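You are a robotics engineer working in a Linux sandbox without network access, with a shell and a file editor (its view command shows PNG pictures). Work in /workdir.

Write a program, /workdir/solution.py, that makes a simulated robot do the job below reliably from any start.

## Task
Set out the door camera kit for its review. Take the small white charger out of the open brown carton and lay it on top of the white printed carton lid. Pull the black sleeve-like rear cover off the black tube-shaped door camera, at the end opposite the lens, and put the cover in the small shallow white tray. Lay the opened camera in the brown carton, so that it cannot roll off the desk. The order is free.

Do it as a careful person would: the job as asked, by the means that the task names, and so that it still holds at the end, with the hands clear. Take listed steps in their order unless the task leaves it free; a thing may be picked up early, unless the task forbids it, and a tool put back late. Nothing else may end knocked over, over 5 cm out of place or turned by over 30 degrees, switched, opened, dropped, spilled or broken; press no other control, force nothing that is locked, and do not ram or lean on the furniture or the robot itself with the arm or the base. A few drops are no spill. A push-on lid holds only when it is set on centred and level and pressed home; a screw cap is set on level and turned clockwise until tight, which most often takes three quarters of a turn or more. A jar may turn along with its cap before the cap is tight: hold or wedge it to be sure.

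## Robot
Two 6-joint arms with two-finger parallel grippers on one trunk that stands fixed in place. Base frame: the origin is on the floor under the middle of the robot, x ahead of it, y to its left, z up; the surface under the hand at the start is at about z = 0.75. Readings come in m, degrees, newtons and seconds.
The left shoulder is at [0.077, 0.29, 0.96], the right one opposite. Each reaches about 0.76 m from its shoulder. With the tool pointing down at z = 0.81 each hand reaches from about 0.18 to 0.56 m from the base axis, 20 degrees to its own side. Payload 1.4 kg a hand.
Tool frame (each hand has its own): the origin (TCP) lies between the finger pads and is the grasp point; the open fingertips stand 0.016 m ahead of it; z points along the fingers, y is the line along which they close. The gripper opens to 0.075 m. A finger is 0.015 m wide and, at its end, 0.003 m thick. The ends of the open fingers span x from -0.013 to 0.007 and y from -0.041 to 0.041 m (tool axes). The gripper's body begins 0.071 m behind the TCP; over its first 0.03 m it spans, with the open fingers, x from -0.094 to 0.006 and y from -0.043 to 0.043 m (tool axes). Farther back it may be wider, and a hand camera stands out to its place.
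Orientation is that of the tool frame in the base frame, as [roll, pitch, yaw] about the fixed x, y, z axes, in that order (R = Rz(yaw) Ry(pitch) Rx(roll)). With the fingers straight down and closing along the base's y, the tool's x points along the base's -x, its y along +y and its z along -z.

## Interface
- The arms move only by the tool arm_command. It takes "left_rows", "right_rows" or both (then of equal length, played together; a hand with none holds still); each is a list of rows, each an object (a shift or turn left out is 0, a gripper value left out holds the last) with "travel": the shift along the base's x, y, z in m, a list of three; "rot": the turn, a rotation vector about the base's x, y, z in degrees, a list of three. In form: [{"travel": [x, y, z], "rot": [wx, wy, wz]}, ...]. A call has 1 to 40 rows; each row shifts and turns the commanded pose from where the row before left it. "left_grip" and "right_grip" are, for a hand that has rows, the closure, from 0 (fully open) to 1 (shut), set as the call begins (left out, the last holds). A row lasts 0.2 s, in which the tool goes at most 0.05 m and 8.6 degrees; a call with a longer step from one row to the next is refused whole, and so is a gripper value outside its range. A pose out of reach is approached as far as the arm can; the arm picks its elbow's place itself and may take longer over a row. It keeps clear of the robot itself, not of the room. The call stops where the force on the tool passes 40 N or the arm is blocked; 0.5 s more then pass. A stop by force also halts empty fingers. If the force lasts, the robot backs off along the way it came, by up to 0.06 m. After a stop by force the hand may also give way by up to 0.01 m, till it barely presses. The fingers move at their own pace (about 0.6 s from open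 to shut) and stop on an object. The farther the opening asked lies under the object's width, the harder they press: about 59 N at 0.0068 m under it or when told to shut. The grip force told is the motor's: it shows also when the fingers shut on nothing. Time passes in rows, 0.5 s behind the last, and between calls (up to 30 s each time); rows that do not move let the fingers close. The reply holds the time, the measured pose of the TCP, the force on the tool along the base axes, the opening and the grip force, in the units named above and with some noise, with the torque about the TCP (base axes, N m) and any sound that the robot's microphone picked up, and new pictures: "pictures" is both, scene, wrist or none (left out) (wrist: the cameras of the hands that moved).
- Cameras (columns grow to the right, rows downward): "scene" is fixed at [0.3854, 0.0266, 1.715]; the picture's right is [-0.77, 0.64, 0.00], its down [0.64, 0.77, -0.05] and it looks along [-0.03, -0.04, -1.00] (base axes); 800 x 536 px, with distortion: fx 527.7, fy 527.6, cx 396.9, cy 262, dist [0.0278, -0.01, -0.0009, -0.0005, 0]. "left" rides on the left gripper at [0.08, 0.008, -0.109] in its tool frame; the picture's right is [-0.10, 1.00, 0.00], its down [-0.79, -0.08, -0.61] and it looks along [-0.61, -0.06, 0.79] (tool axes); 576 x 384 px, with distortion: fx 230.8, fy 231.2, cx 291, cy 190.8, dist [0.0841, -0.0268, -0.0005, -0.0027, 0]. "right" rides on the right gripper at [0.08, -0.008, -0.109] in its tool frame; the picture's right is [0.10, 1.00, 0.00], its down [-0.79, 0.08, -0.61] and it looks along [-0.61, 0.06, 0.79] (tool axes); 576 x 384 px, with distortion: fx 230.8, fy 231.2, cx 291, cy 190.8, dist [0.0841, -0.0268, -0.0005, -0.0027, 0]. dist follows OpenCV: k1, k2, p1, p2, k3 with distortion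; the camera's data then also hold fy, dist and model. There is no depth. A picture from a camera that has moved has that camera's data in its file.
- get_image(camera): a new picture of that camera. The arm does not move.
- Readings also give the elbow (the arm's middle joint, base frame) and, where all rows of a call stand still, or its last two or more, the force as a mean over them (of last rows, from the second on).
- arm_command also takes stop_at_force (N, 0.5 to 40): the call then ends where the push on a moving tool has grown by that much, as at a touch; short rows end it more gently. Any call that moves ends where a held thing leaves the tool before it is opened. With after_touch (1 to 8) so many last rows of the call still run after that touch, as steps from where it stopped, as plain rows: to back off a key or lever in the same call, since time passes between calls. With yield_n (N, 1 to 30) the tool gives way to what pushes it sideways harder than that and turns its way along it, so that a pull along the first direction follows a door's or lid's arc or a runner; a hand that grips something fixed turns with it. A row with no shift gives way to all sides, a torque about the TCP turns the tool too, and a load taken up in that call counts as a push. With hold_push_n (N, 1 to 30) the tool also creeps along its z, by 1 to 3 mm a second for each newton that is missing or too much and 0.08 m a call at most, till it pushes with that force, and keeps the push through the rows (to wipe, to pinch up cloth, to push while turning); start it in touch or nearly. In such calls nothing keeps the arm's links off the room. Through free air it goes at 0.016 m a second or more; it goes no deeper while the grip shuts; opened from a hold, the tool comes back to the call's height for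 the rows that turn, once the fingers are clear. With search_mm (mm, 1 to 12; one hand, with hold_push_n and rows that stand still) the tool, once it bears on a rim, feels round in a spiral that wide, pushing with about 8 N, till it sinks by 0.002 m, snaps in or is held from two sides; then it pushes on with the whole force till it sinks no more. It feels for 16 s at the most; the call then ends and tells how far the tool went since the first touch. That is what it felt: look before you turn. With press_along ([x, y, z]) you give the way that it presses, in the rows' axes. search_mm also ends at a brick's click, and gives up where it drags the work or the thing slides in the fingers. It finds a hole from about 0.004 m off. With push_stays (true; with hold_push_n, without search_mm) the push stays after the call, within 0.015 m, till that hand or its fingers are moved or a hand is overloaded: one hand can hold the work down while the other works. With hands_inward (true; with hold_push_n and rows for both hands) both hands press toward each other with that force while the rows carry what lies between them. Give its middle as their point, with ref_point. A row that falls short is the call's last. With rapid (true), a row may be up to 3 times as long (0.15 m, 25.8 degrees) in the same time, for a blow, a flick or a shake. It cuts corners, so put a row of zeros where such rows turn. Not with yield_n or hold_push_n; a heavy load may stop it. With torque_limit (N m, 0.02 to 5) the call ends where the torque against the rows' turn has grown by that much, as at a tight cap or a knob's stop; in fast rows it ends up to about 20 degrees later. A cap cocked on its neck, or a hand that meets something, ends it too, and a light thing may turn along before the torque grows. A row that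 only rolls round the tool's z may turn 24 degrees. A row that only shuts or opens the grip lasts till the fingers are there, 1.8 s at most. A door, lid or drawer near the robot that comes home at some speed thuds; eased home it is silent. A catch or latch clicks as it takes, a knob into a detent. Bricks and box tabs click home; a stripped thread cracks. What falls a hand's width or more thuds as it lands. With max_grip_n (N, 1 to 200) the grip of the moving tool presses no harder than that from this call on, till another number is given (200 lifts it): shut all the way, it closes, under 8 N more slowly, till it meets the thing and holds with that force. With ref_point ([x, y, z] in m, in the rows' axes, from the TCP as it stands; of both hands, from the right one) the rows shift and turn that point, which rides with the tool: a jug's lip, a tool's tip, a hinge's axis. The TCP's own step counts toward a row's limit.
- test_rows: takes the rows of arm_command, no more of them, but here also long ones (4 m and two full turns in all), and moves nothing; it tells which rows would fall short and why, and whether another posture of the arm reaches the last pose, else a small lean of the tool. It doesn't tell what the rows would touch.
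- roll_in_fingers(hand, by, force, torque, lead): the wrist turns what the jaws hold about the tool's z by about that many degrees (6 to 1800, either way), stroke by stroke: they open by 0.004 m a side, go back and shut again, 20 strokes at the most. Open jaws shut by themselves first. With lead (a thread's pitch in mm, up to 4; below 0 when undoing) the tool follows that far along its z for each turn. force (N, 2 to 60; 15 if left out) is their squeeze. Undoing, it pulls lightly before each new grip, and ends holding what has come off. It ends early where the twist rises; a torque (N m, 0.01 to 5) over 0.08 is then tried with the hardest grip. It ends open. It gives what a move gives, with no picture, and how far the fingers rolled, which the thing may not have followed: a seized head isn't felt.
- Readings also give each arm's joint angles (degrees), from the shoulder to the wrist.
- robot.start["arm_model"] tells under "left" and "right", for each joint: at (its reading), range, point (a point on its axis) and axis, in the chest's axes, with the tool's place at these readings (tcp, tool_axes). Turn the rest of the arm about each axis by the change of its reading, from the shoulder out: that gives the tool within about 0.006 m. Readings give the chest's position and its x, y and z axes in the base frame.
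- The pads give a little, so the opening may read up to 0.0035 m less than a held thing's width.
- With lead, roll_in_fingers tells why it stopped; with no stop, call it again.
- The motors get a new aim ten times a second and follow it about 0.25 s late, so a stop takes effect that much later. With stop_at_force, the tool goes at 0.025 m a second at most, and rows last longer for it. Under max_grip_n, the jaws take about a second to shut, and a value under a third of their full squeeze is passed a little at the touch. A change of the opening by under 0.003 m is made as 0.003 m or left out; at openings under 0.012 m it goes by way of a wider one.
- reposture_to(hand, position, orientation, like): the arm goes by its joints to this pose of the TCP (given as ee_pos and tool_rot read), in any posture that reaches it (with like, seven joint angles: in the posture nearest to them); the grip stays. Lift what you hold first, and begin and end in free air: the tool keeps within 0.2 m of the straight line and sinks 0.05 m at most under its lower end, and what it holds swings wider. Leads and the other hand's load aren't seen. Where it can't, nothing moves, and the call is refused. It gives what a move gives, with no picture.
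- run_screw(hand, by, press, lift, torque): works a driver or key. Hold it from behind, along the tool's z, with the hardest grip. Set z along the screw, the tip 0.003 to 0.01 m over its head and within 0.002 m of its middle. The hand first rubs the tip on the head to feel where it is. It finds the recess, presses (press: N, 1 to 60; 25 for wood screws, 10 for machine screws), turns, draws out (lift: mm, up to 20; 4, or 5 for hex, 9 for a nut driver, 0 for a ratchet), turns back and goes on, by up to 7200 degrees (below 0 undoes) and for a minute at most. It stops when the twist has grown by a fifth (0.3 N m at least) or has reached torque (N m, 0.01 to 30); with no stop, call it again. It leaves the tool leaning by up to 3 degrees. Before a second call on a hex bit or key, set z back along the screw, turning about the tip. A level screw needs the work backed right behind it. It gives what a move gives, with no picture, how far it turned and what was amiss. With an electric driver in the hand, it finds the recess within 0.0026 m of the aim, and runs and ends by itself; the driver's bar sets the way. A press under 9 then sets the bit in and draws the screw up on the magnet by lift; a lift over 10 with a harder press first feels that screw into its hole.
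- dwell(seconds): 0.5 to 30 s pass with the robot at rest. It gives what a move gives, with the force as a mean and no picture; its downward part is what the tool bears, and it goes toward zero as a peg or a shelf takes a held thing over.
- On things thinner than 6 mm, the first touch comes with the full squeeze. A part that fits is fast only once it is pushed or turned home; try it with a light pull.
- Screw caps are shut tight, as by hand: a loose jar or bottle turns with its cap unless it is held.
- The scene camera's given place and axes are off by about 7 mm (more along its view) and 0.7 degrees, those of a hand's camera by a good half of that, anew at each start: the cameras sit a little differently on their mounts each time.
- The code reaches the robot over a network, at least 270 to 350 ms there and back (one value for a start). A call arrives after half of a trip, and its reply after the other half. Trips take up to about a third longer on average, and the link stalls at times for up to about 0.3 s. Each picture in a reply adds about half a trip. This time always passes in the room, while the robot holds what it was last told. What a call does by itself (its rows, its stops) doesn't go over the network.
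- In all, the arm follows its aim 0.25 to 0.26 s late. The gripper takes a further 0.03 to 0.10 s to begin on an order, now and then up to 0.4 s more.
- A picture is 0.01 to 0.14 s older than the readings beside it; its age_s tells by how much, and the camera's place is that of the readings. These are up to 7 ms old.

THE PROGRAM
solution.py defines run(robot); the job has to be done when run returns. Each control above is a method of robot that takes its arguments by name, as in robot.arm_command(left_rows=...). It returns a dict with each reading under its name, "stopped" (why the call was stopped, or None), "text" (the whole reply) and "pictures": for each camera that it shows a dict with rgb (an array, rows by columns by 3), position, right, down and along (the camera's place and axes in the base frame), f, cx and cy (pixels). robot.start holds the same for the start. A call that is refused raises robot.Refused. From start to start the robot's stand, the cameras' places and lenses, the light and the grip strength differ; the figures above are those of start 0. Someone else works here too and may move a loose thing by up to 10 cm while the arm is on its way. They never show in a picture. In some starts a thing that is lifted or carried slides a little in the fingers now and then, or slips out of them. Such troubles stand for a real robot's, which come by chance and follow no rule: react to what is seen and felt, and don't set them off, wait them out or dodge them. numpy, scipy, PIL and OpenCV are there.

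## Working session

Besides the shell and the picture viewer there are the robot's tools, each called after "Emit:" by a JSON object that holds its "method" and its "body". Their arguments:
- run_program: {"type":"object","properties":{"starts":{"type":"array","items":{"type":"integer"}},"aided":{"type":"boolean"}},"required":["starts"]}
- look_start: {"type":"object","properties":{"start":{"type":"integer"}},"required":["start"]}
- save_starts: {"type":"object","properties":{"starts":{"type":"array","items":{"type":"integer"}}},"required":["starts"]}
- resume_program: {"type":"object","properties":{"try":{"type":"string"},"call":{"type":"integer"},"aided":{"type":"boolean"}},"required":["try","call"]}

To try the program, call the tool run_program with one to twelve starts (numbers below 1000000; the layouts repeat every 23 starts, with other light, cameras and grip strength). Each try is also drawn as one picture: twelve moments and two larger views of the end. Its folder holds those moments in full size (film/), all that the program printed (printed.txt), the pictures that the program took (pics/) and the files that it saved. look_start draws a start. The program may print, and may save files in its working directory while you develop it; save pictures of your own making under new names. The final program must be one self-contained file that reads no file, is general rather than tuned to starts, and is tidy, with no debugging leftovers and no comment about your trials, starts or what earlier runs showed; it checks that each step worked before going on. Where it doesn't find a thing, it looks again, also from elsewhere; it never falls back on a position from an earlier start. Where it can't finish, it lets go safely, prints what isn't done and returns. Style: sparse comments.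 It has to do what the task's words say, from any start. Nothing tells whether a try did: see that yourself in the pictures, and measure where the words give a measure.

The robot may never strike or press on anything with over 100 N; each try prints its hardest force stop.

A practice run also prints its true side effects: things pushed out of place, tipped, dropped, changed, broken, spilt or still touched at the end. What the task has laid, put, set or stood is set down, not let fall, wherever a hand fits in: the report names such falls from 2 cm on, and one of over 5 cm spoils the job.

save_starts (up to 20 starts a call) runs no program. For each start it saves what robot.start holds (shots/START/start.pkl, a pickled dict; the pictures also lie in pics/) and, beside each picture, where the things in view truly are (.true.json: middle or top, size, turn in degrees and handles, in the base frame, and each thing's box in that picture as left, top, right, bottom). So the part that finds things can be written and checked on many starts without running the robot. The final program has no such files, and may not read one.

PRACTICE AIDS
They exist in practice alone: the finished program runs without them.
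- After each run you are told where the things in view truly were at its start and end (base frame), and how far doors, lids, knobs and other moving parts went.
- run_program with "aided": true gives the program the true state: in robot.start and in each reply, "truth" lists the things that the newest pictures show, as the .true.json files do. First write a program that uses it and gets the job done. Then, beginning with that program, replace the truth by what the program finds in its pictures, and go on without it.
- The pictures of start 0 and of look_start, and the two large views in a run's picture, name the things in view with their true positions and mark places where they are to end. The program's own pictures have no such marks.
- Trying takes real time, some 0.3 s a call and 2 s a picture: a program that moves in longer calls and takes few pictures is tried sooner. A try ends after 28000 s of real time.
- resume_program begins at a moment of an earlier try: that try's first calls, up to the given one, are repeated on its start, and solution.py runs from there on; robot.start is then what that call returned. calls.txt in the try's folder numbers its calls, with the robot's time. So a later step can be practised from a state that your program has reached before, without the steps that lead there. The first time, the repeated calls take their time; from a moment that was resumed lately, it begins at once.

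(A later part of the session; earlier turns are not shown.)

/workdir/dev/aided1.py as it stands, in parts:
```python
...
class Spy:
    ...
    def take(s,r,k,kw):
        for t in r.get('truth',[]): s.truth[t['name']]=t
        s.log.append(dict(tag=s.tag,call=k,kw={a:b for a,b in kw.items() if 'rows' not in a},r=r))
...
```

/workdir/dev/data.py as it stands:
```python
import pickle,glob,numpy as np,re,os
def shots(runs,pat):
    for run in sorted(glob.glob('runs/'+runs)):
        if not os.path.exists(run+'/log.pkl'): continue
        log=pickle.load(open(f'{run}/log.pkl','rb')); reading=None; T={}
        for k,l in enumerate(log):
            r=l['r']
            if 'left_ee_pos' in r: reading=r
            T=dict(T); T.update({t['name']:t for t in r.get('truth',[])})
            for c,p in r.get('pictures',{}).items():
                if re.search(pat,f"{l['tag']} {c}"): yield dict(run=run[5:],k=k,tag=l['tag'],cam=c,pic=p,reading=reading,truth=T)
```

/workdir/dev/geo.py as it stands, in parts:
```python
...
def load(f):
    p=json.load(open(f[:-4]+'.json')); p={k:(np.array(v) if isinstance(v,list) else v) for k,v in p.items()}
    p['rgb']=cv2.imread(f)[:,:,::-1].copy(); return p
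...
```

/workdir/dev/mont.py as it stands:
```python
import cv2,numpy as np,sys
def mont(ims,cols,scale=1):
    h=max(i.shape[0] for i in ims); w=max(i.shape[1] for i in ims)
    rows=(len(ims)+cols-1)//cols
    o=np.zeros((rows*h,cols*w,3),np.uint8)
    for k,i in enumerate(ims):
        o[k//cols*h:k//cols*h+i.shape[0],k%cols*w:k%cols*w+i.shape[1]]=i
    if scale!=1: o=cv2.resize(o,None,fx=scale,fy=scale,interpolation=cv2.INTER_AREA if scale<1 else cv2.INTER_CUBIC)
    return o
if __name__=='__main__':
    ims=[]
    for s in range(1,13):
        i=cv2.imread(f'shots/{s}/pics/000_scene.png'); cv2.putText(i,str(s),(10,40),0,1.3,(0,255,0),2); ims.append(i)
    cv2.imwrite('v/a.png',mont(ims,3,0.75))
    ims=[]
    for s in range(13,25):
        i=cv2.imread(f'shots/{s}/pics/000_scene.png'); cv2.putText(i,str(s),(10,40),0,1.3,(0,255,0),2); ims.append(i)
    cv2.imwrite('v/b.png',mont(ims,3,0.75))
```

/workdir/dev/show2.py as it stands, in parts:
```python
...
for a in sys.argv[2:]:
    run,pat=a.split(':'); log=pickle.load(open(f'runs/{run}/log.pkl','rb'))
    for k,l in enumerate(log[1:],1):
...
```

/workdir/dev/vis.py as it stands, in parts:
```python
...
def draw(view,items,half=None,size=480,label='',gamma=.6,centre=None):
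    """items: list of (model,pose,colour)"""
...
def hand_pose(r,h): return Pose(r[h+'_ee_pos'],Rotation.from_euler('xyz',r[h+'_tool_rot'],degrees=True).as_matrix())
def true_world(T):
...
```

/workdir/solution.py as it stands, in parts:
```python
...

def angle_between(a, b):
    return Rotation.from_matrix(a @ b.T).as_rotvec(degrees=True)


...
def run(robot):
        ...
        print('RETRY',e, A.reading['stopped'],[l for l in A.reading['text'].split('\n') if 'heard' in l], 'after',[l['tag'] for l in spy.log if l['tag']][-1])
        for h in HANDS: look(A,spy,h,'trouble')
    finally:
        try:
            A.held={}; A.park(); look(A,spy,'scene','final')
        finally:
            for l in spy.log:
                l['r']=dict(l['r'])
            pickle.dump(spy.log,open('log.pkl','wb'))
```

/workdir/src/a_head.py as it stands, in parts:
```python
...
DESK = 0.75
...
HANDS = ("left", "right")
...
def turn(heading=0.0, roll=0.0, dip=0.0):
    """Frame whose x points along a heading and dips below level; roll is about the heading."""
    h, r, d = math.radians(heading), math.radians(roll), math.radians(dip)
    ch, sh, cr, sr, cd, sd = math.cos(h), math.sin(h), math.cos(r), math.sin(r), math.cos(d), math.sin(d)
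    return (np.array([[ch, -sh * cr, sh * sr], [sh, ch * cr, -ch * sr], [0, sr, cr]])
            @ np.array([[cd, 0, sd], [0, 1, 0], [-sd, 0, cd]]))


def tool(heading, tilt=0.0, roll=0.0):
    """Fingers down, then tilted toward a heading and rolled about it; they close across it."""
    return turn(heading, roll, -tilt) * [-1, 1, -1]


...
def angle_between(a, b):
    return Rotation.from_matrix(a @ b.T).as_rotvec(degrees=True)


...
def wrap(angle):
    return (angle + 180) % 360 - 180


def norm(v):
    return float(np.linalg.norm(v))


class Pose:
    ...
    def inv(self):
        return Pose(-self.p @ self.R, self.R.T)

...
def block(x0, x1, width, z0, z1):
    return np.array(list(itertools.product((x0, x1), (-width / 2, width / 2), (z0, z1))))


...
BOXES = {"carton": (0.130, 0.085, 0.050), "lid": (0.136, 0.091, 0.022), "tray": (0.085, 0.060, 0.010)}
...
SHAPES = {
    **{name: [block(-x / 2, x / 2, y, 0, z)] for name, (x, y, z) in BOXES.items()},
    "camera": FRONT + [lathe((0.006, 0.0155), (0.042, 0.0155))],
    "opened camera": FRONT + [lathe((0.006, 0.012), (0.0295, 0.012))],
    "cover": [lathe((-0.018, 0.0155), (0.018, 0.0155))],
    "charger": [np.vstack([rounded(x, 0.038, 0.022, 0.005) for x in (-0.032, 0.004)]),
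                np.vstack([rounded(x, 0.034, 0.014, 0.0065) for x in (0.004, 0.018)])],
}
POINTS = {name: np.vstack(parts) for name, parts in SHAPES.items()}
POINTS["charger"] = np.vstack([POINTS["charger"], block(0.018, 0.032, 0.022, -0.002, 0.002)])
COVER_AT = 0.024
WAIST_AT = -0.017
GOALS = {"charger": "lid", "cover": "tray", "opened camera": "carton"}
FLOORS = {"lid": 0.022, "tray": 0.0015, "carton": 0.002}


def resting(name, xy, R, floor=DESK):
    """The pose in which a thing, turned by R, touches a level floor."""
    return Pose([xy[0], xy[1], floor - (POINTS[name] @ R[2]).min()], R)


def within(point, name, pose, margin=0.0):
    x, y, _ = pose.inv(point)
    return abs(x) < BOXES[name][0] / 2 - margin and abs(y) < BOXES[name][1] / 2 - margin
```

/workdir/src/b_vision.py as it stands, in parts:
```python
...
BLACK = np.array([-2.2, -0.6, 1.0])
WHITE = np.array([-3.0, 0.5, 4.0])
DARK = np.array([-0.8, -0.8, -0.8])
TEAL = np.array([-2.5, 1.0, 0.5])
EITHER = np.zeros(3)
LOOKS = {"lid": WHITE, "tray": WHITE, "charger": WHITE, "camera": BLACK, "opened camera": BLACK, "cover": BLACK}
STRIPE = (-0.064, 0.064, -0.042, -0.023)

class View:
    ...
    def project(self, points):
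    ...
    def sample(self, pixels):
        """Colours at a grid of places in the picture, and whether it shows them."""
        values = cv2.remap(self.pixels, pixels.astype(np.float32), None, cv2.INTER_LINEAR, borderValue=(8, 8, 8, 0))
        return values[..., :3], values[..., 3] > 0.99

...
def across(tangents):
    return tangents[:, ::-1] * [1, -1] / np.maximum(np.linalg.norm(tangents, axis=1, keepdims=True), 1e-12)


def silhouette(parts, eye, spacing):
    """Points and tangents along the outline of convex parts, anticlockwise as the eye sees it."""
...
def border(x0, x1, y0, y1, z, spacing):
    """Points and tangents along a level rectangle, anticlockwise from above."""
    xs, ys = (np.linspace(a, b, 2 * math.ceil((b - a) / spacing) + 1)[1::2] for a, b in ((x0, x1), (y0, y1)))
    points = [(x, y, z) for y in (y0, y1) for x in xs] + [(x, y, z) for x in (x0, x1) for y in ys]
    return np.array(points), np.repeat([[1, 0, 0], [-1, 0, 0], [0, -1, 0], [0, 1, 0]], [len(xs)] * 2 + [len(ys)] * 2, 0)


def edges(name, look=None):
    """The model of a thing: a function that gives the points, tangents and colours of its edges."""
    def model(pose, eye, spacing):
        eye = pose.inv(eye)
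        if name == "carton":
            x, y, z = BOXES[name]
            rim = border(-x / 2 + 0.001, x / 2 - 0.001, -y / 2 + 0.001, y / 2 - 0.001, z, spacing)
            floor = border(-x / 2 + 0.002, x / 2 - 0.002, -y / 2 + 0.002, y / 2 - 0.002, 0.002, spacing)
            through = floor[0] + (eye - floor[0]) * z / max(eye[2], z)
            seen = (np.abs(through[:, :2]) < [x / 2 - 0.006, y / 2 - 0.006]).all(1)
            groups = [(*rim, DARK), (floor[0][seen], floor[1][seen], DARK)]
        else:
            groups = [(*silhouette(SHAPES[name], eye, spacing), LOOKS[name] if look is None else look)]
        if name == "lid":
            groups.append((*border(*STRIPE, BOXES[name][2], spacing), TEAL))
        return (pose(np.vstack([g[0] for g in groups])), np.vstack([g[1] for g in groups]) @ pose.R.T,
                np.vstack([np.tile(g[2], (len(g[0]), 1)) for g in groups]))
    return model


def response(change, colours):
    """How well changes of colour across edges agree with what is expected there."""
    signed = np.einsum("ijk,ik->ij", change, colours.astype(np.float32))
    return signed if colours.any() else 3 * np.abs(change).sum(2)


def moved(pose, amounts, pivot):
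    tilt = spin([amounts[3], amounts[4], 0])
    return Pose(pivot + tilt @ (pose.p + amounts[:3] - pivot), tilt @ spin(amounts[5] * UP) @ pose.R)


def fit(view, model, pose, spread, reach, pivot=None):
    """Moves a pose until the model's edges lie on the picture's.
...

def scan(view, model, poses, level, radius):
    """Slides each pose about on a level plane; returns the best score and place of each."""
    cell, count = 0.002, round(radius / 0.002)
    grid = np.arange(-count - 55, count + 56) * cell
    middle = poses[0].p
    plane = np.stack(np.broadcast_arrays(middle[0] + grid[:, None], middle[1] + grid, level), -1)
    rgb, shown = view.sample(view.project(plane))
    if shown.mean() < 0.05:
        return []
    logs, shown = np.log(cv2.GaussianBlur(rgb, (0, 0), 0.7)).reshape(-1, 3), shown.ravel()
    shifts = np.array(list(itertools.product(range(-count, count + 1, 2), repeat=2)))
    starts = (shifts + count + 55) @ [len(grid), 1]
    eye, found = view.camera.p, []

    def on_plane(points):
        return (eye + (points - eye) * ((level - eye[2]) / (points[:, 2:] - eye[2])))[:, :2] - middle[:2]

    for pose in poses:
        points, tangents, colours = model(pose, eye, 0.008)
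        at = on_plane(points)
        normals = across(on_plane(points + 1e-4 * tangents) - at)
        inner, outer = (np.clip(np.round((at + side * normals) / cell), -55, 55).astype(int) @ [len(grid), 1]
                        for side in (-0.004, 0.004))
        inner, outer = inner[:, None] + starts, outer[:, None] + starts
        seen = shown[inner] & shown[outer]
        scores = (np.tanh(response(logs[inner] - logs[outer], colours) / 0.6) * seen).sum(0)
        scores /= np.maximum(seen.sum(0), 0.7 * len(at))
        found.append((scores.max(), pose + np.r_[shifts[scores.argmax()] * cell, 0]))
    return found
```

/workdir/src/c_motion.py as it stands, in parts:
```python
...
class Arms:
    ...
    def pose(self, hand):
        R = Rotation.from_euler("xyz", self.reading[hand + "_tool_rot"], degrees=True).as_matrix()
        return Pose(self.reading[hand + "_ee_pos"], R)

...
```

View /workdir/v/a.png

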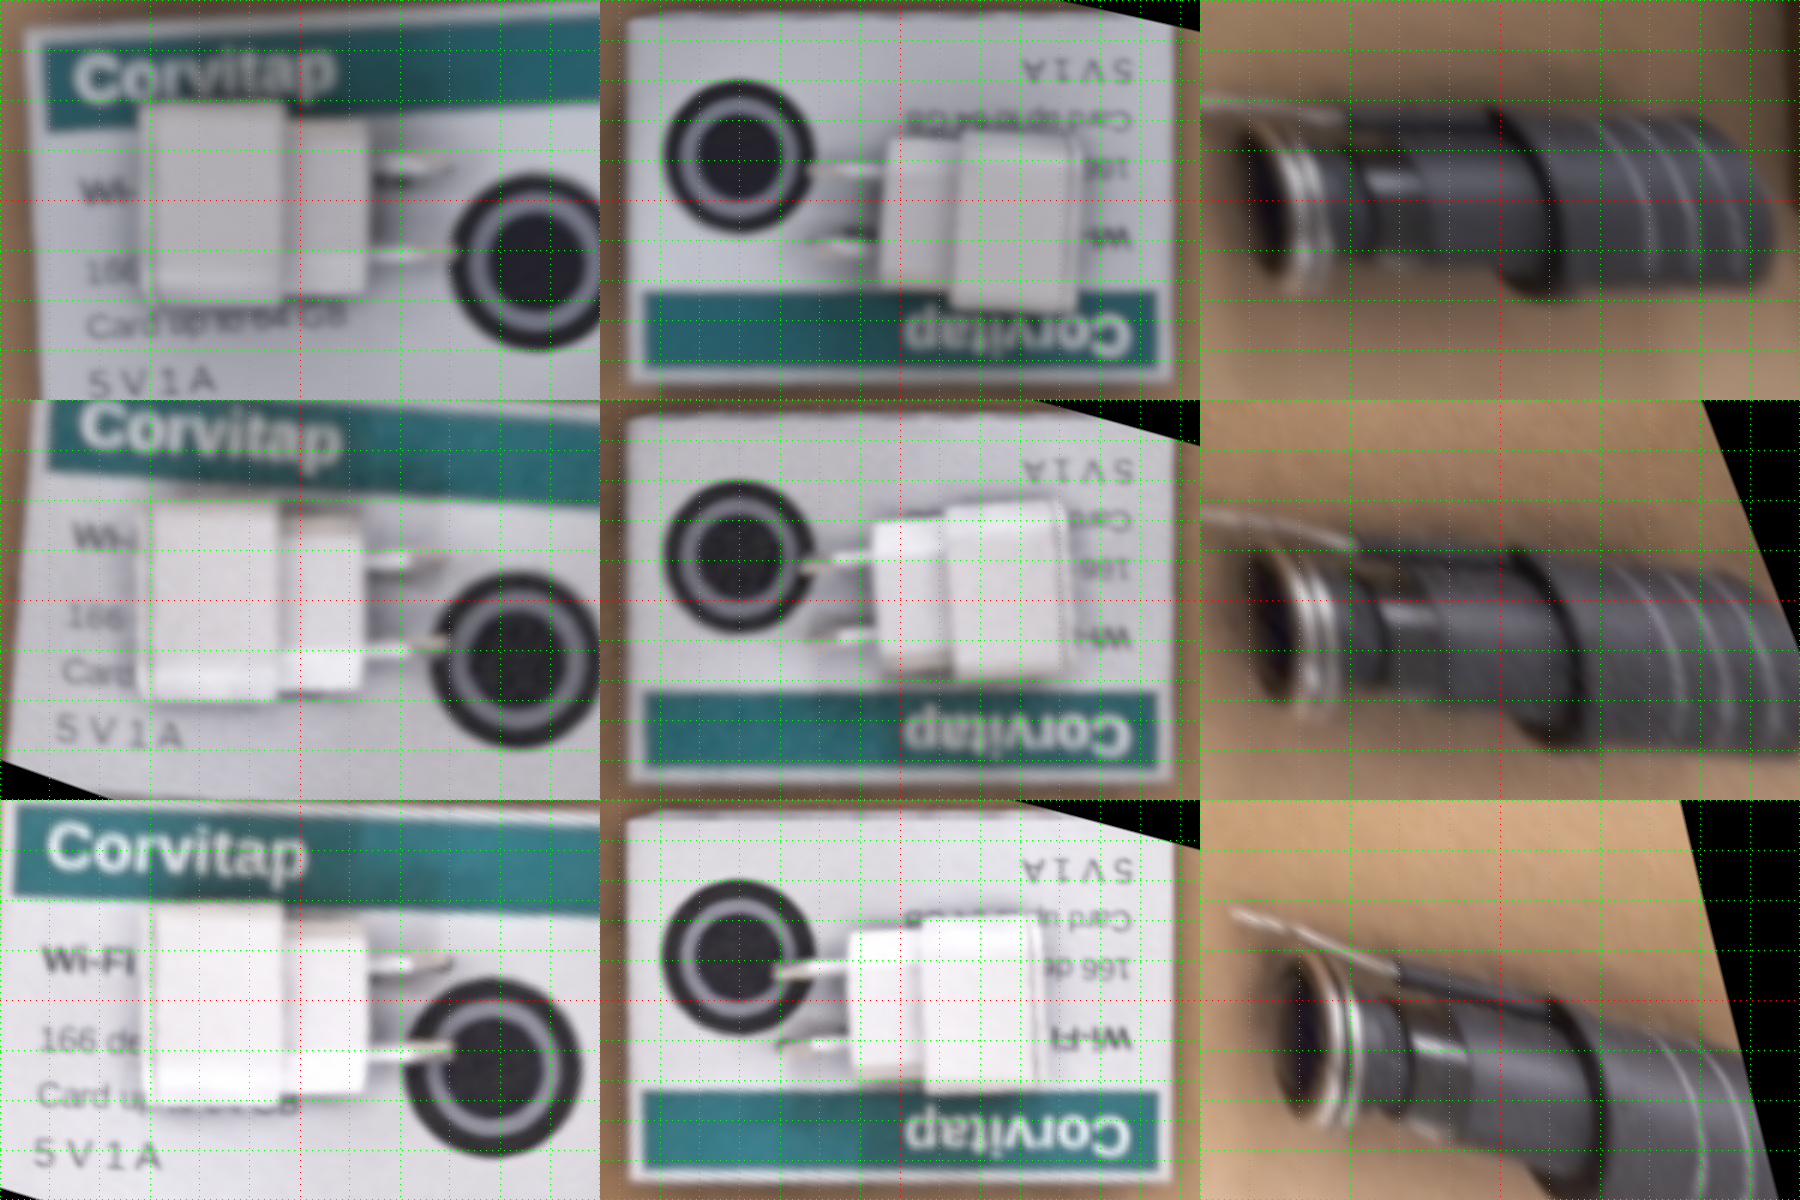

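```bash
cd /workdir && python3 - <<'E'
import re
s=open('src/a_head.py').read()
s=s.replace("for x in (-0.032, 0.004)]),","for x in (-0.032, -0.004)]),").replace("for x in (0.004, 0.018)])],","for x in (-0.004, 0.0135)])],").replace("block(0.018, 0.032, 0.022","block(0.0135, 0.032, 0.022")
open('src/a_head.py','w').write(s)
E
cat > dev/fing.py <<'E'
from vis import *
import pickle
from scipy.optimize import minimize
D=[]
for st in range(0,40):
    S=pickle.load(open(f'shots/{st}/start.pkl','rb'))
    for h in HANDS: D.append((View(S['pictures'][h]),hand_pose(S,h),S[h+'_opening']))
def fingers(P,o):
    x0,t0,xb0,t1,xb1,xb2,t2=P
    secs=[(0.016,x0,xb0,t0),(0.004,x0,xb1,t1),(-0.012,x0,xb2,t2)]
    return [np.array([(x,s*(o/2+y),z) for z,xa,xb,t in secs for x in (xa,xb) for y in (0,t)]) for s in (-1,1)]
def model(P,o):
    def m(pose,eye,sp):
        ps,ts=zip(*(silhouette([f],pose.inv(eye),0.0015) for f in fingers(P,o))); p,t=np.vstack(ps),np.vstack(ts)
        k=p[:,2]>-0.0115
        return pose(p[k]),t[k]@pose.R.T,np.tile(DARK,(k.sum(),1))
    return m
def ev(P,D):
    A=[];Q=[]
    for v,T,o in D:
        a,q=fit(v,model(P,o),T,[.005,.005,.005,.01,.01,.01],0.011); A.append(a[:3]@T.R); Q.append(q)
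    return np.array(A),np.array(Q)
P=np.array([.006,.003,-.002,.005,-.013,-.025,.0085])
if __name__=='__main__':
    def cost(P):
        A,Q=ev(P,D[:40]); return -Q.mean()+0.02*(np.linalg.norm(np.median(A,0))/0.001)**2*0.2
    c=cost(P); print(c)
    for st in (0.001,0.0005):
      for it in range(2):
        for i in range(len(P)):
            for sg in (1,-1):
                while True:
                    N=P.copy(); N[i]+=sg*st; n=cost(N)
                    if n<c-1e-3: P,c=N,n
                    else: break
        print(st,np.round(P*1000,1),c,flush=True)
    A,Q=ev(P,D); print(np.round(A.mean(0)*1000,1),np.round(A.std(0)*1000,1),np.round(np.sort(Q),2))
    from mont import mont
    ims=[]
    for i in np.argsort(Q)[[0,1,2,3,10,20,40,60]]:
        v,T,o=D[i]; ims.append(draw(v,[(model(P,o),T+T.R@A[i],(0,255,0))],label=f'{i} {Q[i]:.2f} {np.round(A[i]*1000,1)}'))
    cv2.imwrite('v/a.png',mont(ims,4))
E
time python3 dev/fing.py
```

```text
-0.8854596654168242
0.001 [  7.    3.   -3.    5.  -14.  -25.    7.5] -0.8985998094592501
0.001 [  7.    3.   -3.    5.  -15.  -25.    7.5] -0.9006014546761448
0.0005 [  7.    2.5  -3.    5.  -15.  -25.    7.5] -0.9018391549266948
0.0005 [  7.    2.5  -3.    5.  -15.  -25.    7.5] -0.9018391549266948
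[-0.7 -0.2  0.1] [3.7 2.6 3.9] [0.77 0.81 0.82 0.83 0.84 0.85 0.85 0.85 0.86 0.86 0.86 0.87 0.87 0.87
 0.87 0.87 0.87 0.87 0.87 0.88 0.88 0.88 0.89 0.89 0.89 0.89 0.9  0.9
 0.9  0.91 0.91 0.91 0.91 0.91 0.91 0.92 0.92 0.92 0.92 0.92 0.92 0.92
 0.92 0.92 0.92 0.92 0.93 0.93 0.93 0.93 0.93 0.93 0.93 0.93 0.93 0.93
 0.94 0.94 0.94 0.95 0.95 0.95 0.96 0.96 0.96 0.97 0.97 0.98 0.98 0.98
 0.98 0.98 0.99 0.99 0.99 0.99 0.99 0.99 0.99 0.99]
real	0m41.351s
user	0m40.911s
sys	0m0.539s
```

View /workdir/v/a.png

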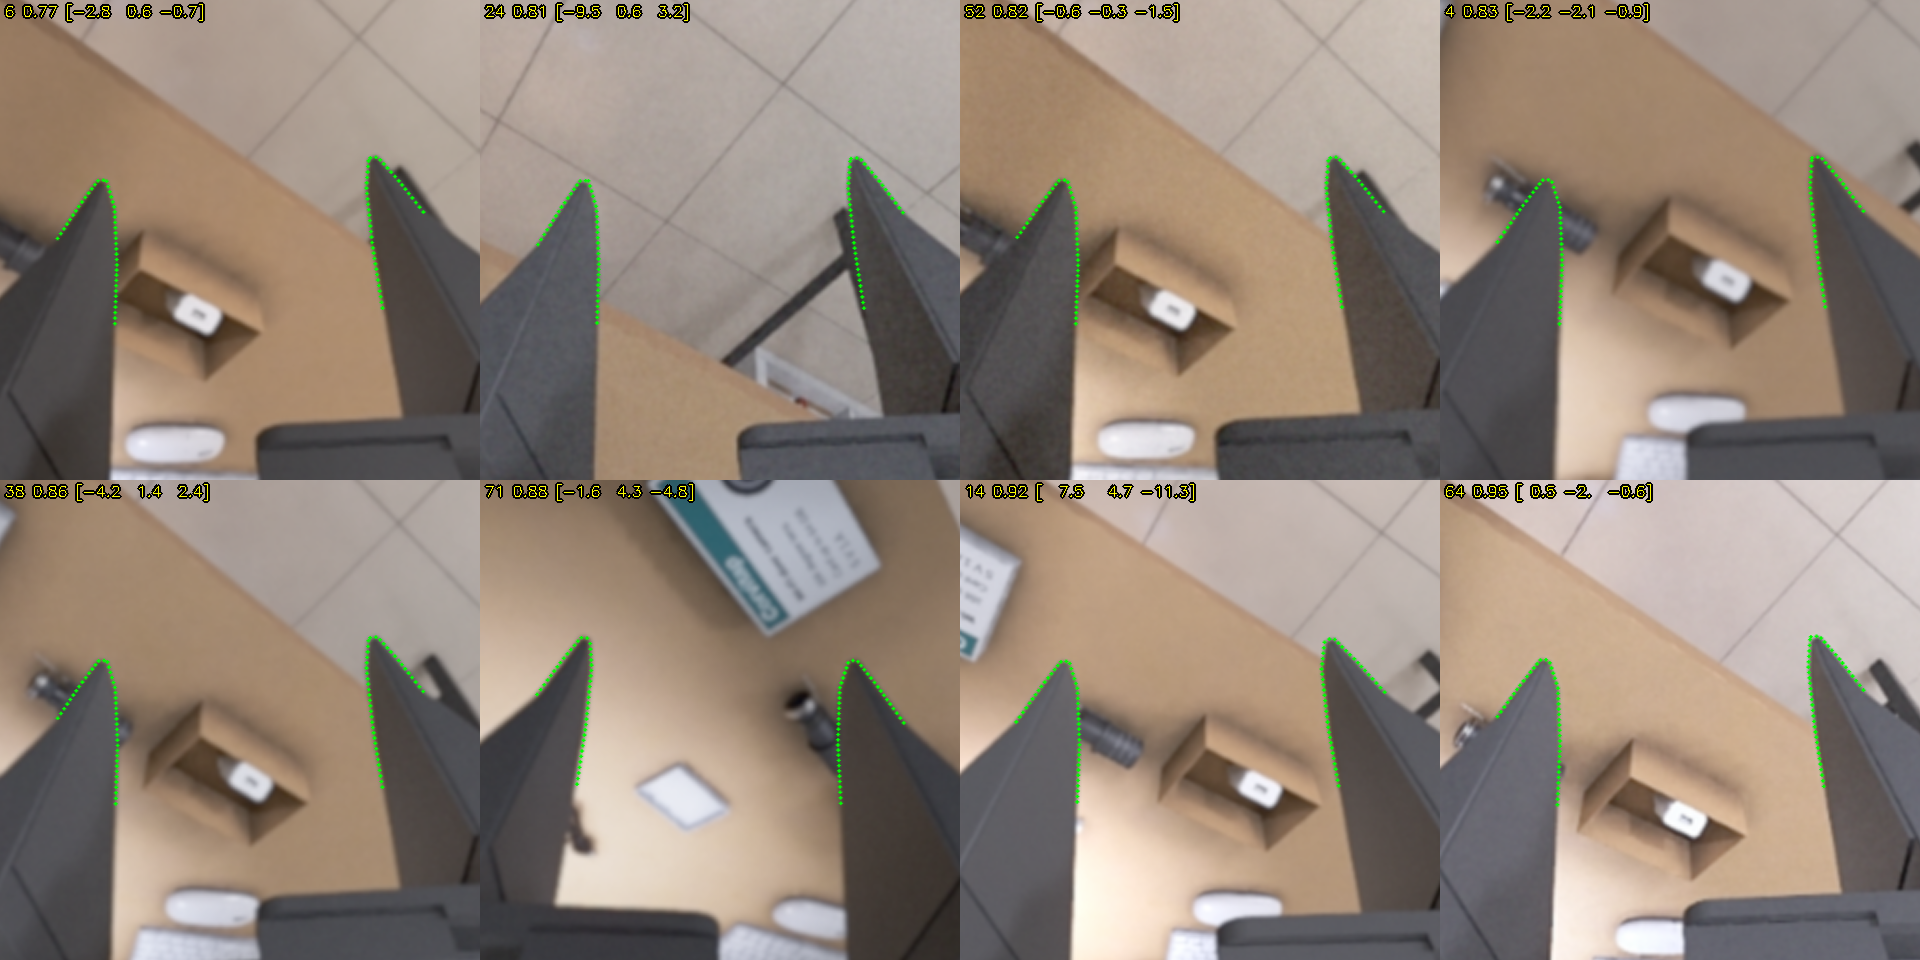

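```bash
cd /workdir && cat > dev/replay.py <<'E'
import pickle,sys,numpy as np,os
G={}
exec(open('solution.py').read().replace("pickle.dump(spy.log,open('log.pkl','wb'))","pass"),G)
class Fake:
    class Refused(Exception): pass
    def __init__(s,log): s.log=log; s.k=0; s.start=log[0]['r']
    def __getattr__(s,n):
        def f(**kw): s.k+=1; return s.log[s.k]['r']
        return f
A=G['Arms']; old=A.approach; oldplay=A.play
def approach(self,hand,goal,back=G['UP'],tries=3):
    self.tr=[(self.aim[hand],self.pose(hand))]; self.h=hand
    r=old(self,hand,goal,back,tries)
    f=lambda v:'(%3.0f%4.0f%4.0f)'%tuple(v*1000)
    print(hand[0],' '.join(f(a.p-goal.p)+'>'+f(p.p-goal.p) for a,p in self.tr[1:]),'rot',np.round(G['angle_between'](self.pose(hand).R,goal.R)),'lag0',f(self.tr[0][1].p-self.tr[0][0].p)); self.tr=None; return r
def play(self,paths,**o):
    oldplay(self,paths,**o)
    if getattr(self,'tr',None): self.tr.append((self.aim[self.h],self.pose(self.h)))
A.approach=approach; A.play=play
for run in sys.argv[1:]:
    print(run); 
    try: G['run'](Fake(pickle.load(open(f'runs/{run}/log.pkl','rb'))))
    except Exception as e: print(repr(e))
E
python3 dev/replay.py 006_start2 006_start4 006_start7 006_start10 006_start12 | grep -v "^grip\|^pulled"; cp solution.py dev/solution_aided.py
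```

```text
006_start2
l (  0   0  22)>(  3   1  30) ( -3  -1   4)>( -1   0  10) ( -2  -2  -6)>(  1   1   2) ( -3  -2  -9)>( -1  -1  -3) ( -2  -1  -6)>( -1  -0  -5) rot [ 0.  0. -0.] lag0 ( -1   2   4)
l (  0   0  22)>(  2   0  26) ( -2  -0   8)>(  0   1  12) ( -2  -1  -3)>(  0  -0   0) rot [ 0. -0. -0.] lag0 ( -1   2   1)
l (  0   0  22)>(  2  -1  31) ( -2   1   3)>(  1   0  12) ( -3   1  -9)>( -0   1  -0) rot [0. 0. 0.] lag0 ( -2   2   5)
r ( -6 -21   0)>( -8 -23   1) ( -1 -10  -1)>( -3 -12  -0) (  2   2  -0)>( -0  -1   0) rot [ 0. -0.  0.] lag0 (  2   1   3)
l (  0   0  22)>(  1   2  29) ( -1  -2   5)>( -0   1  11) ( -1  -2  -6)>( -1   0  -1) rot [0. 0. 0.] lag0 ( -1   2   2)
r (  0   0  22)>(  1   1  28) ( -1  -1   6)>( -1  -0  11) (  0  -1  -5)>(  2   1   5) ( -2  -2 -10)>(  4   1   5) rot [ 1. -1.  0.] lag0 ( -4  -1  -0)
006_start4
l (  0   0  22)>(  1  -0  30) ( -1   0   4)>( -0  -0   9) ( -1   0  -5)>(  1   0   3) ( -2  -0  -8)>( -1   1  -3) ( -1  -1  -5)>(  0  -0  -2) rot [ 0.  0. -0.] lag0 ( -2   2   2)
l (  0   0  22)>(  0  -2  25) ( -0   2   9)>( -0   0  11) (  0   2  -2)>(  1  -0   0) rot [-0. -0. -0.] lag0 ( -2  -1   0)
l (  0   0  22)>( -1  -4  29) (  1   4   5)>( -2  -1  11) (  3   5  -5)>(  1  -0  -1) rot [ 0. -0. -0.] lag0 ( -4  -1   4)
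r ( -6 -21   0)>( -7 -24  -0) ( -2  -9   0)>( -3 -12   0) (  1   3   0)>(  2   0   1) ( -1   3  -1)>(  1   1   1) rot [ 0. -0.  0.] lag0 (  2  -0   4)
l (  0   0  22)>(  0  -1  27) ( -0   1   7)>(  1  -1  13) ( -1   2  -6)>( -0   1  -0) rot [-0. -0.  0.] lag0 ( -2   0   2)
r (  0   0  22)>(  3   1  29) ( -3  -1   5)>(  1   0  11) ( -4  -1  -7)>(  3   2   6) ( -7  -2 -12)>(  3   1   6) rot [ 0. -1.  0.] lag0 ( -2  -1   0)
006_start7
l (  0   0  22)>(  2   2  26) ( -2  -2   8)>( -3   1   3) (  1  -3   4)>( -1  -0   3) (  2  -3   1)>(  3  -1   3) ( -1  -2  -1)>(  1  -1   1) rot [-0. -0. -0.] lag0 (  1   2   3)
RETRY missed None [] after at charger
006_start10
l (  0   0  22)>(  2   2  29) ( -2  -2   5)>( -0   0  11) ( -2  -2  -6)>(  2  -1   2) ( -4  -1  -8)>( -0   0  -2) ( -4  -1  -6)>( -1   0  -2) rot [-0.  0.  0.] lag0 ( -2   2   4)
l (  0   0  22)>(  2  -1  25) ( -2   1   9)>(  0   0  12) ( -2   1  -3)>( -1   0  -1) rot [-0.  0. -0.] lag0 ( -0   0   0)
l (  0   0  22)>(  1  -3  30) ( -1   3   4)>(  1  -1  12) ( -2   4  -8)>( -2   1  -2) ( -1   3  -7)>( -2   0  -1) (  1   2  -6)>( -1   2  -1) rot [0. 0. 0.] lag0 ( -3  -1   5)
r ( -6 -21   0)>( -7 -25  -1) ( -2  -8   1)>( -2 -11   2) (  0   3  -1)>( -1   1  -1) rot [-0. -0.  0.] lag0 (  2   0   2)
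l (  0   0  22)>(  1  -1  28) ( -1   1   6)>( -1  -1  12) (  1   2  -6)>(  0  -1   0) rot [-0.  0. -0.] lag0 ( -2  -1   2)
r (  0   0  22)>(  2   2  29) ( -2  -2   5)>(  0   0  12) ( -2  -2  -8)>(  3   1   4) ( -5  -4 -11)>(  4   1   3) rot [ 1. -1.  0.] lag0 ( -2   0   2)
006_start12
l (  0   0  22)>(  2   2  30) ( -2  -2   4)>( -1   1  11) ( -1  -3  -7)>(  1  -1   1) rot [-0. -0. -0.] lag0 ( -2   3   4)
l (  0   0  22)>(  1  -1  27) ( -1   1   7)>( -1   1  10) (  0   1  -3)>(  1  -1   1) rot [-0. -0. -0.] lag0 (  0   0   1)
l (  0   0  22)>( -1  -1  30) (  1   1   4)>(  1  -1  13) ( -0   2  -9)>(  0  -1   0) rot [-0. -0. -0.] lag0 ( -3   0   5)
r ( -6 -21   0)>( -8 -23   1) ( -1  -9  -1)>( -2 -14   0) (  1   4  -0)>(  2  -6  -2) ( -1  10   2)>(  2  -4  -2) ( -4  14   4)>(  2  -3  -3) rot [-0.  1. -1.] lag0 (  2  -1   3)
l (  0   0  22)>( -0  -1  28) (  0   1   6)>(  0  -1  12) ( -0   2  -6)>(  0  -0   1) rot [-0. -0. -0.] lag0 ( -2  -0   3)
r (  0   0  22)>(  1   2  28) ( -1  -2   6)>( -0   1  13) ( -1  -2  -7)>(  6   3  11) ( -8  -5 -18)>(  8   4  10) rot [ 1. -2.  0.] lag0 ( -1   1   4)
```

```bash
cd /workdir && python3 - <<'E'
s=open('src/b_vision.py').read()
a=s.index('def edges('); b=s.index('def response(')
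s=s[:a]+'''def rim(name, inset, z, spacing):
    x, y = BOXES[name][0] / 2 - inset, BOXES[name][1] / 2 - inset
    return border(-x, x, -y, y, z, spacing)


def seen_over_rim(points, eye):
    """Which points in the carton's frame its walls leave in sight."""
    x, y, z = BOXES["carton"]
    through = points + (eye - points) * np.maximum(z - points[:, 2:], 0) / np.maximum(eye[2] - points[:, 2:], 1e-3)
    return (points[:, 2] > z) | (np.abs(through[:, :2]) < [x / 2 - 0.004, y / 2 - 0.004]).all(1)


def edges(name, box=None, box_pose=None):
    """The model of a thing, alone or in a box: it gives the points, tangents and colours of its edges."""
    def model(pose, eye, spacing):
        local_eye = pose.inv(eye)
        if name == "carton":
            points, tangents = rim(name, 0.002, 0.002, spacing)
            seen = seen_over_rim(points, local_eye)
            groups = [(*rim(name, 0.001, BOXES[name][2], spacing), DARK), (points[seen], tangents[seen], DARK)]
        elif name == "tray":
            groups = [(*rim(name, 0, BOXES[name][2], spacing), WHITE)]
        elif name == "lid":
            groups = [(*silhouette(SHAPES[name], local_eye, spacing), WHITE), (*border(*STRIPE, spacing), TEAL)]
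        else:
            points, tangents = silhouette(SHAPES[name], local_eye, spacing)
            seen = seen_over_rim(box_pose.inv(pose(points)), box_pose.inv(eye)) if box == "carton" else points[:, 0] < 1
            seen |= seen.mean() < 0.3
            white, dark = LOOKS[box]
            groups = [(points[seen], tangents[seen], white if name == "charger" else dark)]
        return (pose(np.vstack([g[0] for g in groups])), np.vstack([g[1] for g in groups]) @ pose.R.T,
                np.vstack([np.tile(g[2], (len(g[0]), 1)) for g in groups]))
    return model


def fingertips(opening):
    def model(pose, eye, spacing):
        outlines = [silhouette([finger], pose.inv(eye), 0.0015) for finger in fingers(opening, 3)]
        points, tangents = map(np.vstack, zip(*outlines))
        near = points[:, 2] > FINGER[2][0] + 0.0005
        return pose(points[near]), tangents[near] @ pose.R.T, np.tile(DARK, (near.sum(), 1))
    return model


'''+s[b:]
s=s.replace('''LOOKS = {"lid": WHITE, "tray": WHITE, "charger": WHITE, "camera": BLACK, "opened camera": BLACK, "cover": BLACK}
STRIPE = (-0.064, 0.064, -0.042, -0.023)''','''LOOKS = {None: (WHITE, BLACK), "carton": (WHITE, GREY), "lid": (EITHER, DARK), "tray": (EITHER, DARK)}
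STRIPE = (-0.064, 0.064, -0.042, -0.023, 0.022)''').replace("DARK = np","GREY = np.array([-4.0, 0.0, 4.0])\nDARK = np")
s+='''

def box_under(point, world):
    return next((box for box in BOXES if box in world and within(point, box, world[box], -0.004)), None)


def floor_of(box, world):
    return DESK if box is None else world[box].p[2] + FLOORS[box]


def postures(name, box, world, step):
    """All the ways in which a thing can rest."""
    half, full = np.arange(0, 180, step), np.arange(0, 360, step)
    if name in BOXES:
        return [turn(h) for h in (full if name == "lid" else half)]
    if name == "cover":
        return [turn(h) for h in half[::2]] + [turn(0, 0, 90)]
    if name == "charger":
        leaning = [turn(world[box].heading + h, 0, LEAN) for h in (0, 90, 180, 270)] if box == "carton" else []
        return leaning + [turn(h, roll) for h in full[::2] for roll in (0, 90)] + [turn(h, 0, -90) for h in half[::2]]
    return [turn(h, 0, -3) for h in full]


def possible(name, pose, box, world):
    if name in BOXES or box_under(pose.p, world) != box:
        return name in BOXES
    if box == "carton" and name == "charger" and 0.5 < -pose.R[2, 0] < 0.97:
        return not within(pose([-0.032, 0, 0]), box, world[box], 0.02)
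    return box != "carton" or all(within(pose([x, 0, 0]), box, world[box], 0.004)
                                  for x in (POINTS[name][:, 0].min(), POINTS[name][:, 0].max()))


def candidates(view, name, world, box, centre, radius, turns=None):
    """Rough places of a thing around a centre, the likeliest first."""
    floor = floor_of(box, world)
    poses = [resting(name, centre, R, floor) for R in turns or postures(name, box, world, 7.5)]
    level = floor + (BOXES[name][2] if name in BOXES else 0.017)
    found = scan(view, edges(name, box, world.get(box)), poses, level, radius)
    return sorted([(score, pose, box) for score, pose in found if possible(name, pose, box, world)], key=lambda f: -f[0])


def refined(view, name, world, rough, spread, tool_at=None, count=6):
    """Fits the likeliest rough places; returns the best one's share of edges and pose.

    A box stands level, so a tilt that it shows is the hand's, and is taken out about the tool.
    """
    best, tried = (0.0, None), []
    for score, pose, box in sorted(rough, key=lambda f: -f[0]):
        if any(norm(pose.p - other.p) < 0.012 and norm(angle_between(pose.R, other.R)) < 12 for other in tried):
            continue
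        tried.append(pose)
        pivot = tool_at if name in BOXES and tool_at is not None else pose.p
        amounts, share = fit(view, edges(name, box, world.get(box)), pose, spread, 0.007, pivot)
        if name in BOXES:
            amounts[3:5] = 0
        best = max(best, ((share + score) / 2, moved(pose, amounts, pivot)), key=lambda f: f[0])
        if len(tried) == count:
            break
    return best
'''
open('src/b_vision.py','w').write(s)
s=open('src/a_head.py').read()
s=s.replace('WAIST_AT = -0.017\n','WAIST_AT = -0.017\nLEAN = 59\n')
s=s.replace('''

def resting(''','''
# Sections of a finger in the tool frame: z, its least and greatest x, its thickness.
FINGER = [(0.016, -0.003, 0.007, 0.0025), (0.004, -0.015, 0.007, 0.005), (-0.012, -0.025, 0.007, 0.0075),
          (-0.035, -0.044, 0.007, 0.016), (-0.06, -0.09, 0.007, 0.024)]


def fingers(opening, sections=None):
    return [np.array([(x, side * (opening / 2 + y), z) for z, *xs, thick in FINGER[:sections] for x in xs for y in (0, thick)])
            for side in (-1, 1)]


def resting(''')
open('src/a_head.py','w').write(s)
E
cat > dev/tscene.py <<'E'
from vis import *
from data import shots
from mont import mont
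import time,sys
SP=[.01,.01,.001,.01,.01,8]
ims=[]
for s in shots(sys.argv[1],sys.argv[2]):
    v=View(s['pic']); w=true_world(s['truth']); world={}; line=s['run'][4:]+' '+s['tag']
    for n in sys.argv[3].split(','):
        t=time.time()
        if n=='charger': rough=candidates(v,n,world,'carton',world['carton'].p,0.06)
        else: rough=[c for x in np.arange(0.25,0.75,0.16) for y in np.arange(-0.36,0.4,0.16) for c in candidates(v,n,world,None,[x,y],0.08)[:4]]
        q,p=refined(v,n,world,rough,SP); world[n]=p
        far=[r for r in rough if norm((r[1].p-p.p)[:2])>0.05 or (n=='charger' and norm(angle_between(r[1].R,p.R))>25)]; q2,p2=refined(v,n,world,far,SP)
        fl=''
        if n=='camera': fl=' rev %.2f'%refined(v,n,world,[r for r in rough+candidates(v,n,world,None,p.p,0.02) if norm(r[1].p-p.p)<0.04 and abs(wrap(r[1].heading-p.heading))>120],SP)[0]
        dh=wrap(p.heading-w[n].heading); dh=wrap(2*dh)/2 if n in('tray','carton') else dh
        line+=f' |{n[:4]} {q:.2f}/{q2:.2f}{fl} e{norm((p.p-w[n].p)[:2])*1000:.0f} {dh:.0f}'
    print(line,f'{time.time()-t:.1f}s',flush=True)
E
time python3 dev/tscene.py '00[56]*' 'survey scene' lid,carton,tray,camera,charger
```

```text
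start1 survey |lid 0.96/0.52 e12 -0 |cart 0.65/0.45 e10 -0 |tray 0.91/0.61 e10 -0 |came 0.87/0.61 rev 0.68 e9 -1 |char 0.97/0.95 e8 -0 0.3s
start10 survey |lid 0.97/0.52 e14 -1 |cart 0.55/0.40 e7 -1 |tray 0.85/0.67 e472 -21 |came 0.77/0.57 rev 0.65 e12 -3 |char 0.98/0.89 e10 1 0.3s
start12 survey |lid 0.95/0.51 e11 -0 |cart 0.55/0.44 e7 -0 |tray 0.93/0.86 e13 -0 |came 0.80/0.61 rev 0.63 e11 -4 |char 0.96/0.85 e7 1 0.3s
start19 survey |lid 0.96/0.46 e8 0 |cart 0.65/0.45 e7 0 |tray 0.95/0.63 e7 0 |came 0.77/0.55 rev 0.63 e7 0 |char 0.97/0.73 e7 0 0.3s
start2 survey |lid 0.91/0.34 e12 -1 |cart 0.58/0.43 e9 -1 |tray 0.96/0.87 e8 -1 |came 0.78/0.61 rev 0.61 e8 -0 |char 0.96/0.95 e7 -1 0.3s
start24 survey |lid 0.95/0.43 e16 -0 |cart 0.54/0.43 e17 2 |tray 0.94/0.86 e20 0 |came 0.80/0.62 rev 0.58 e18 -3 |char 0.94/0.84 e17 2 0.2s
start3 survey |lid 0.98/0.50 e7 -0 |cart 0.66/0.40 e5 -0 |tray 0.95/0.69 e5 -1 |came 0.72/0.66 rev 0.62 e6 -5 |char 0.96/0.78 e5 1 0.4s
start4 survey |lid 0.95/0.53 e7 0 |cart 0.50/0.41 e14 1 |tray 0.90/0.72 e7 0 |came 0.69/0.59 rev 0.59 e7 -1 |char 0.99/0.81 e6 0 0.4s
start5 survey |lid 0.96/0.35 e18 -0 |cart 0.71/0.44 e18 -0 |tray 0.85/0.80 e20 -0 |came 0.88/0.61 rev 0.67 e18 -0 |char 0.98/0.96 e19 -0 0.2s
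start6 survey |lid 0.92/0.50 e7 -0 |cart 0.55/0.53 e15 -0 |tray 0.91/0.65 e9 -0 |came 0.76/0.61 rev 0.57 e8 -2 |char 0.98/0.95 e9 -132 0.2s
start7 survey |lid 0.90/0.50 e6 0 |cart 0.65/0.53 e5 0 |tray 0.95/0.81 e5 0 |came 0.80/0.60 rev 0.67 e6 -0 |char 0.98/0.81 e5 0 0.3s
real	4m11.931s
user	4m11.589s
sys	0m0.282s
```

```bash
cd /workdir && python3 - <<'E'
s=open('src/b_vision.py').read()
a=s.index('def scan('); b=s.index('def box_under(')
s=s[:a]+'''def level_map(view, centre, level, cell, count):
    """The logarithms of the colours on a square of a level plane, and where the picture shows it."""
    grid = np.arange(-count, count + 1) * cell
    plane = np.stack(np.broadcast_arrays(centre[0] + grid[:, None], centre[1] + grid, level), -1)
    rgb, shown = view.sample(view.project(plane))
    return np.log(cv2.GaussianBlur(rgb, (0, 0), 0.7)), shown


def scan(view, model, poses, level, radius):
    """Slides each pose about on a level plane; returns the best score and place of each."""
    cell, count, pad = 0.002, round(radius / 0.002), 55
    middle, eye, found = poses[0].p, view.camera.p, []
    logs, shown = level_map(view, middle, level, cell, count + pad)
    stride, logs, shown = [len(logs), 1], logs.reshape(-1, 3), shown.ravel()
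    shifts = np.array(list(itertools.product(range(-count, count + 1, 2), repeat=2)))
    starts = (shifts + count + pad) @ stride

    def on_plane(points):
        return (eye + (points - eye) * ((level - eye[2]) / (points[:, 2:] - eye[2])))[:, :2] - middle[:2]

    for pose in poses if shown[starts].any() else []:
        points, tangents, colours = model(pose, eye, 0.008)
        at = on_plane(points)
        normals = across(on_plane(points + 1e-4 * tangents) - at)
        inner, outer = (np.clip(np.round((at + side * normals) / cell), -pad, pad).astype(int) @ stride
                        for side in (-0.004, 0.004))
        inner, outer = inner[:, None] + starts, outer[:, None] + starts
        seen = shown[inner] & shown[outer]
        votes = np.tanh(response(logs.take(inner, 0) - logs.take(outer, 0), colours) / 0.6) * seen
        scores = votes.sum(0) / np.maximum(seen.sum(0), 0.7 * len(at))
        found.append((scores.max(), pose + np.r_[shifts[scores.argmax()] * cell, 0]))
    return found


def patches(view, name, centre, radius, count=10):
    """Places on the desk whose colour stands out from their surroundings as the thing's does."""
    colour, size = PATCHES[name]
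    cell, half = 0.003, round(radius / 0.003) + 20
    logs, shown = level_map(view, centre, DESK + 0.015, cell, half)
    logs[~shown] = np.median(logs[shown], 0) if shown.any() else 0
    blobs = cv2.GaussianBlur(logs @ colour.astype(np.float32), (0, 0), size / cell / 4)
    ring = [np.roll(blobs, np.round(size / cell * turn(h)[:2, 0]).astype(int), (0, 1)) for h in range(0, 360, 30)]
    contrast = (blobs - np.sort(ring, 0)[-3]) * shown
    peaks = np.argwhere((contrast == cv2.dilate(contrast, np.ones((15, 15)))) & (contrast > 0.1))
    peaks = sorted((p for p in peaks if np.abs(p - half).max() * cell < radius), key=lambda p: -contrast[tuple(p)])
    return [centre[:2] + (p - half) * cell for p in peaks[:count]]


'''+s[b:]
s=s.replace("EITHER = np","BROWN = np.array([1.5, -1.0, -1.8])\nEITHER = np").replace("STRIPE = (",'''PATCHES = {"carton": (BROWN, 0.08), "lid": (WHITE, 0.09), "tray": (WHITE, 0.06), "charger": (WHITE, 0.04),
           "camera": (BLACK, 0.055), "opened camera": (BLACK, 0.05), "cover": (BLACK, 0.035)}
STRIPE = (''')
open('src/b_vision.py','w').write(s)
E
cat > dev/tscene.py <<'E'
from vis import *
from data import shots
from mont import mont
import time,sys
SP=[.01,.01,.001,.01,.01,8]
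ims=[]
for s in shots(sys.argv[1],sys.argv[2]):
    v=View(s['pic']); w=true_world(s['truth']); world={}; line=s['run'][4:]+' '+s['tag']; t=time.time()
    for n in sys.argv[3].split(','):
        if n=='charger': rough=candidates(v,n,world,'carton',world['carton'].p,0.06); rank=0
        else:
            P=patches(v,n,np.array([0.5,0]),0.45); d=[norm(p-w[n].p[:2]) for p in P]; rank='%d:%d'%(np.argmin(d),min(d)*1000)
            rough=[c for p in P for c in candidates(v,n,world,None,p,0.04)[:4]]
        q,p=refined(v,n,world,rough,SP); world[n]=p
        far=[r for r in rough if norm((r[1].p-p.p)[:2])>0.05 or (n=='charger' and norm(angle_between(r[1].R,p.R))>25)]; q2,p2=refined(v,n,world,far,SP)
        dh=wrap(p.heading-w[n].heading); dh=wrap(2*dh)/2 if n in('tray','carton') else dh
        line+=f' |{n[:4]} r{rank} {q:.2f}/{q2:.2f} e{norm((p.p-w[n].p)[:2])*1000:.0f} {dh:.0f}'
        if len(ims)<40 and n!='lid':
            b='carton' if n=='charger' else None
            ims+= [draw(v,[(edges(n,b,world.get(b)),x,(0,255,0))],size=240,label=f'{s["run"][9:]} {n} {y:.2f}') for x,y in((p,q),(p2,q2)) if x is not None]
    print(line,f'{time.time()-t:.1f}s',flush=True)
cv2.imwrite('v/a.png',mont(ims,8))
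E
time python3 dev/tscene.py '00[56]*' 'survey scene' lid,carton,tray,camera,charger
```

```text
start1 survey |lid r0:3 0.96/0.32 e12 -0 |cart r1:33 0.67/0.35 e10 -0 |tray r4:10 0.91/0.82 e10 -0 |came r1:34 0.87/0.61 e9 -1 |char r0 0.97/0.95 e8 -0 3.1s
start10 survey |lid r0:15 0.97/0.43 e14 -1 |cart r1:34 0.54/0.40 e7 -1 |tray r5:11 0.84/0.68 e481 -21 |came r1:18 0.78/0.52 e12 -3 |char r0 0.98/0.89 e10 1 2.9s
start12 survey |lid r0:14 0.95/0.41 e11 -0 |cart r1:45 0.55/0.34 e7 -0 |tray r5:12 0.93/0.86 e13 -0 |came r2:21 0.80/0.60 e11 -4 |char r0 0.96/0.84 e7 1 2.7s
start19 survey |lid r0:9 0.95/0.36 e8 0 |cart r1:35 0.72/0.49 e7 0 |tray r4:7 0.95/0.65 e7 0 |came r2:7 0.79/0.56 e7 0 |char r0 0.97/0.74 e7 -0 4.3s
start2 survey |lid r0:11 0.91/0.33 e12 -1 |cart r1:33 0.61/0.42 e9 -1 |tray r5:4 0.96/0.88 e8 -1 |came r1:3 0.79/0.62 e8 -0 |char r0 0.96/0.95 e7 -1 4.7s
start24 survey |lid r0:7 0.95/0.42 e16 -0 |cart r0:29 0.46/0.34 e17 2 |tray r6:24 0.94/0.87 e20 0 |came r2:12 0.80/0.62 e18 -3 |char r0 0.94/0.84 e17 2 4.5s
start3 survey |lid r0:20 0.98/0.38 e7 -0 |cart r1:33 0.67/0.42 e5 -0 |tray r3:6 0.95/0.69 e5 -1 |came r0:6 0.74/0.68 e6 -5 |char r0 0.96/0.86 e5 1 3.9s
start4 survey |lid r0:18 0.95/0.48 e7 0 |cart r0:41 0.58/0.34 e7 0 |tray r4:7 0.90/0.71 e7 0 |came r1:20 0.74/0.60 e7 -1 |char r0 0.96/0.80 e6 0 2.5s
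start5 survey |lid r0:15 0.96/0.33 e18 -0 |cart r0:53 0.69/0.39 e18 -0 |tray r4:21 0.85/0.80 e20 -0 |came r1:19 0.89/0.63 e18 -0 |char r0 0.98/0.96 e19 -0 2.9s
start6 survey |lid r0:21 0.92/0.38 e7 -0 |cart r1:42 0.54/0.44 e16 -0 |tray r4:12 0.91/0.82 e9 -0 |came r1:18 0.77/0.59 e8 -2 |char r0 0.98/0.95 e9 -130 2.9s
start7 survey |lid r0:5 0.90/0.38 e6 0 |cart r0:33 0.67/0.40 e5 0 |tray r3:8 0.95/0.79 e5 0 |came r1:11 0.82/0.60 e6 -0 |char r0 0.98/0.81 e5 0 3.1s
real	0m38.851s
user	0m38.696s
sys	0m0.337s
```

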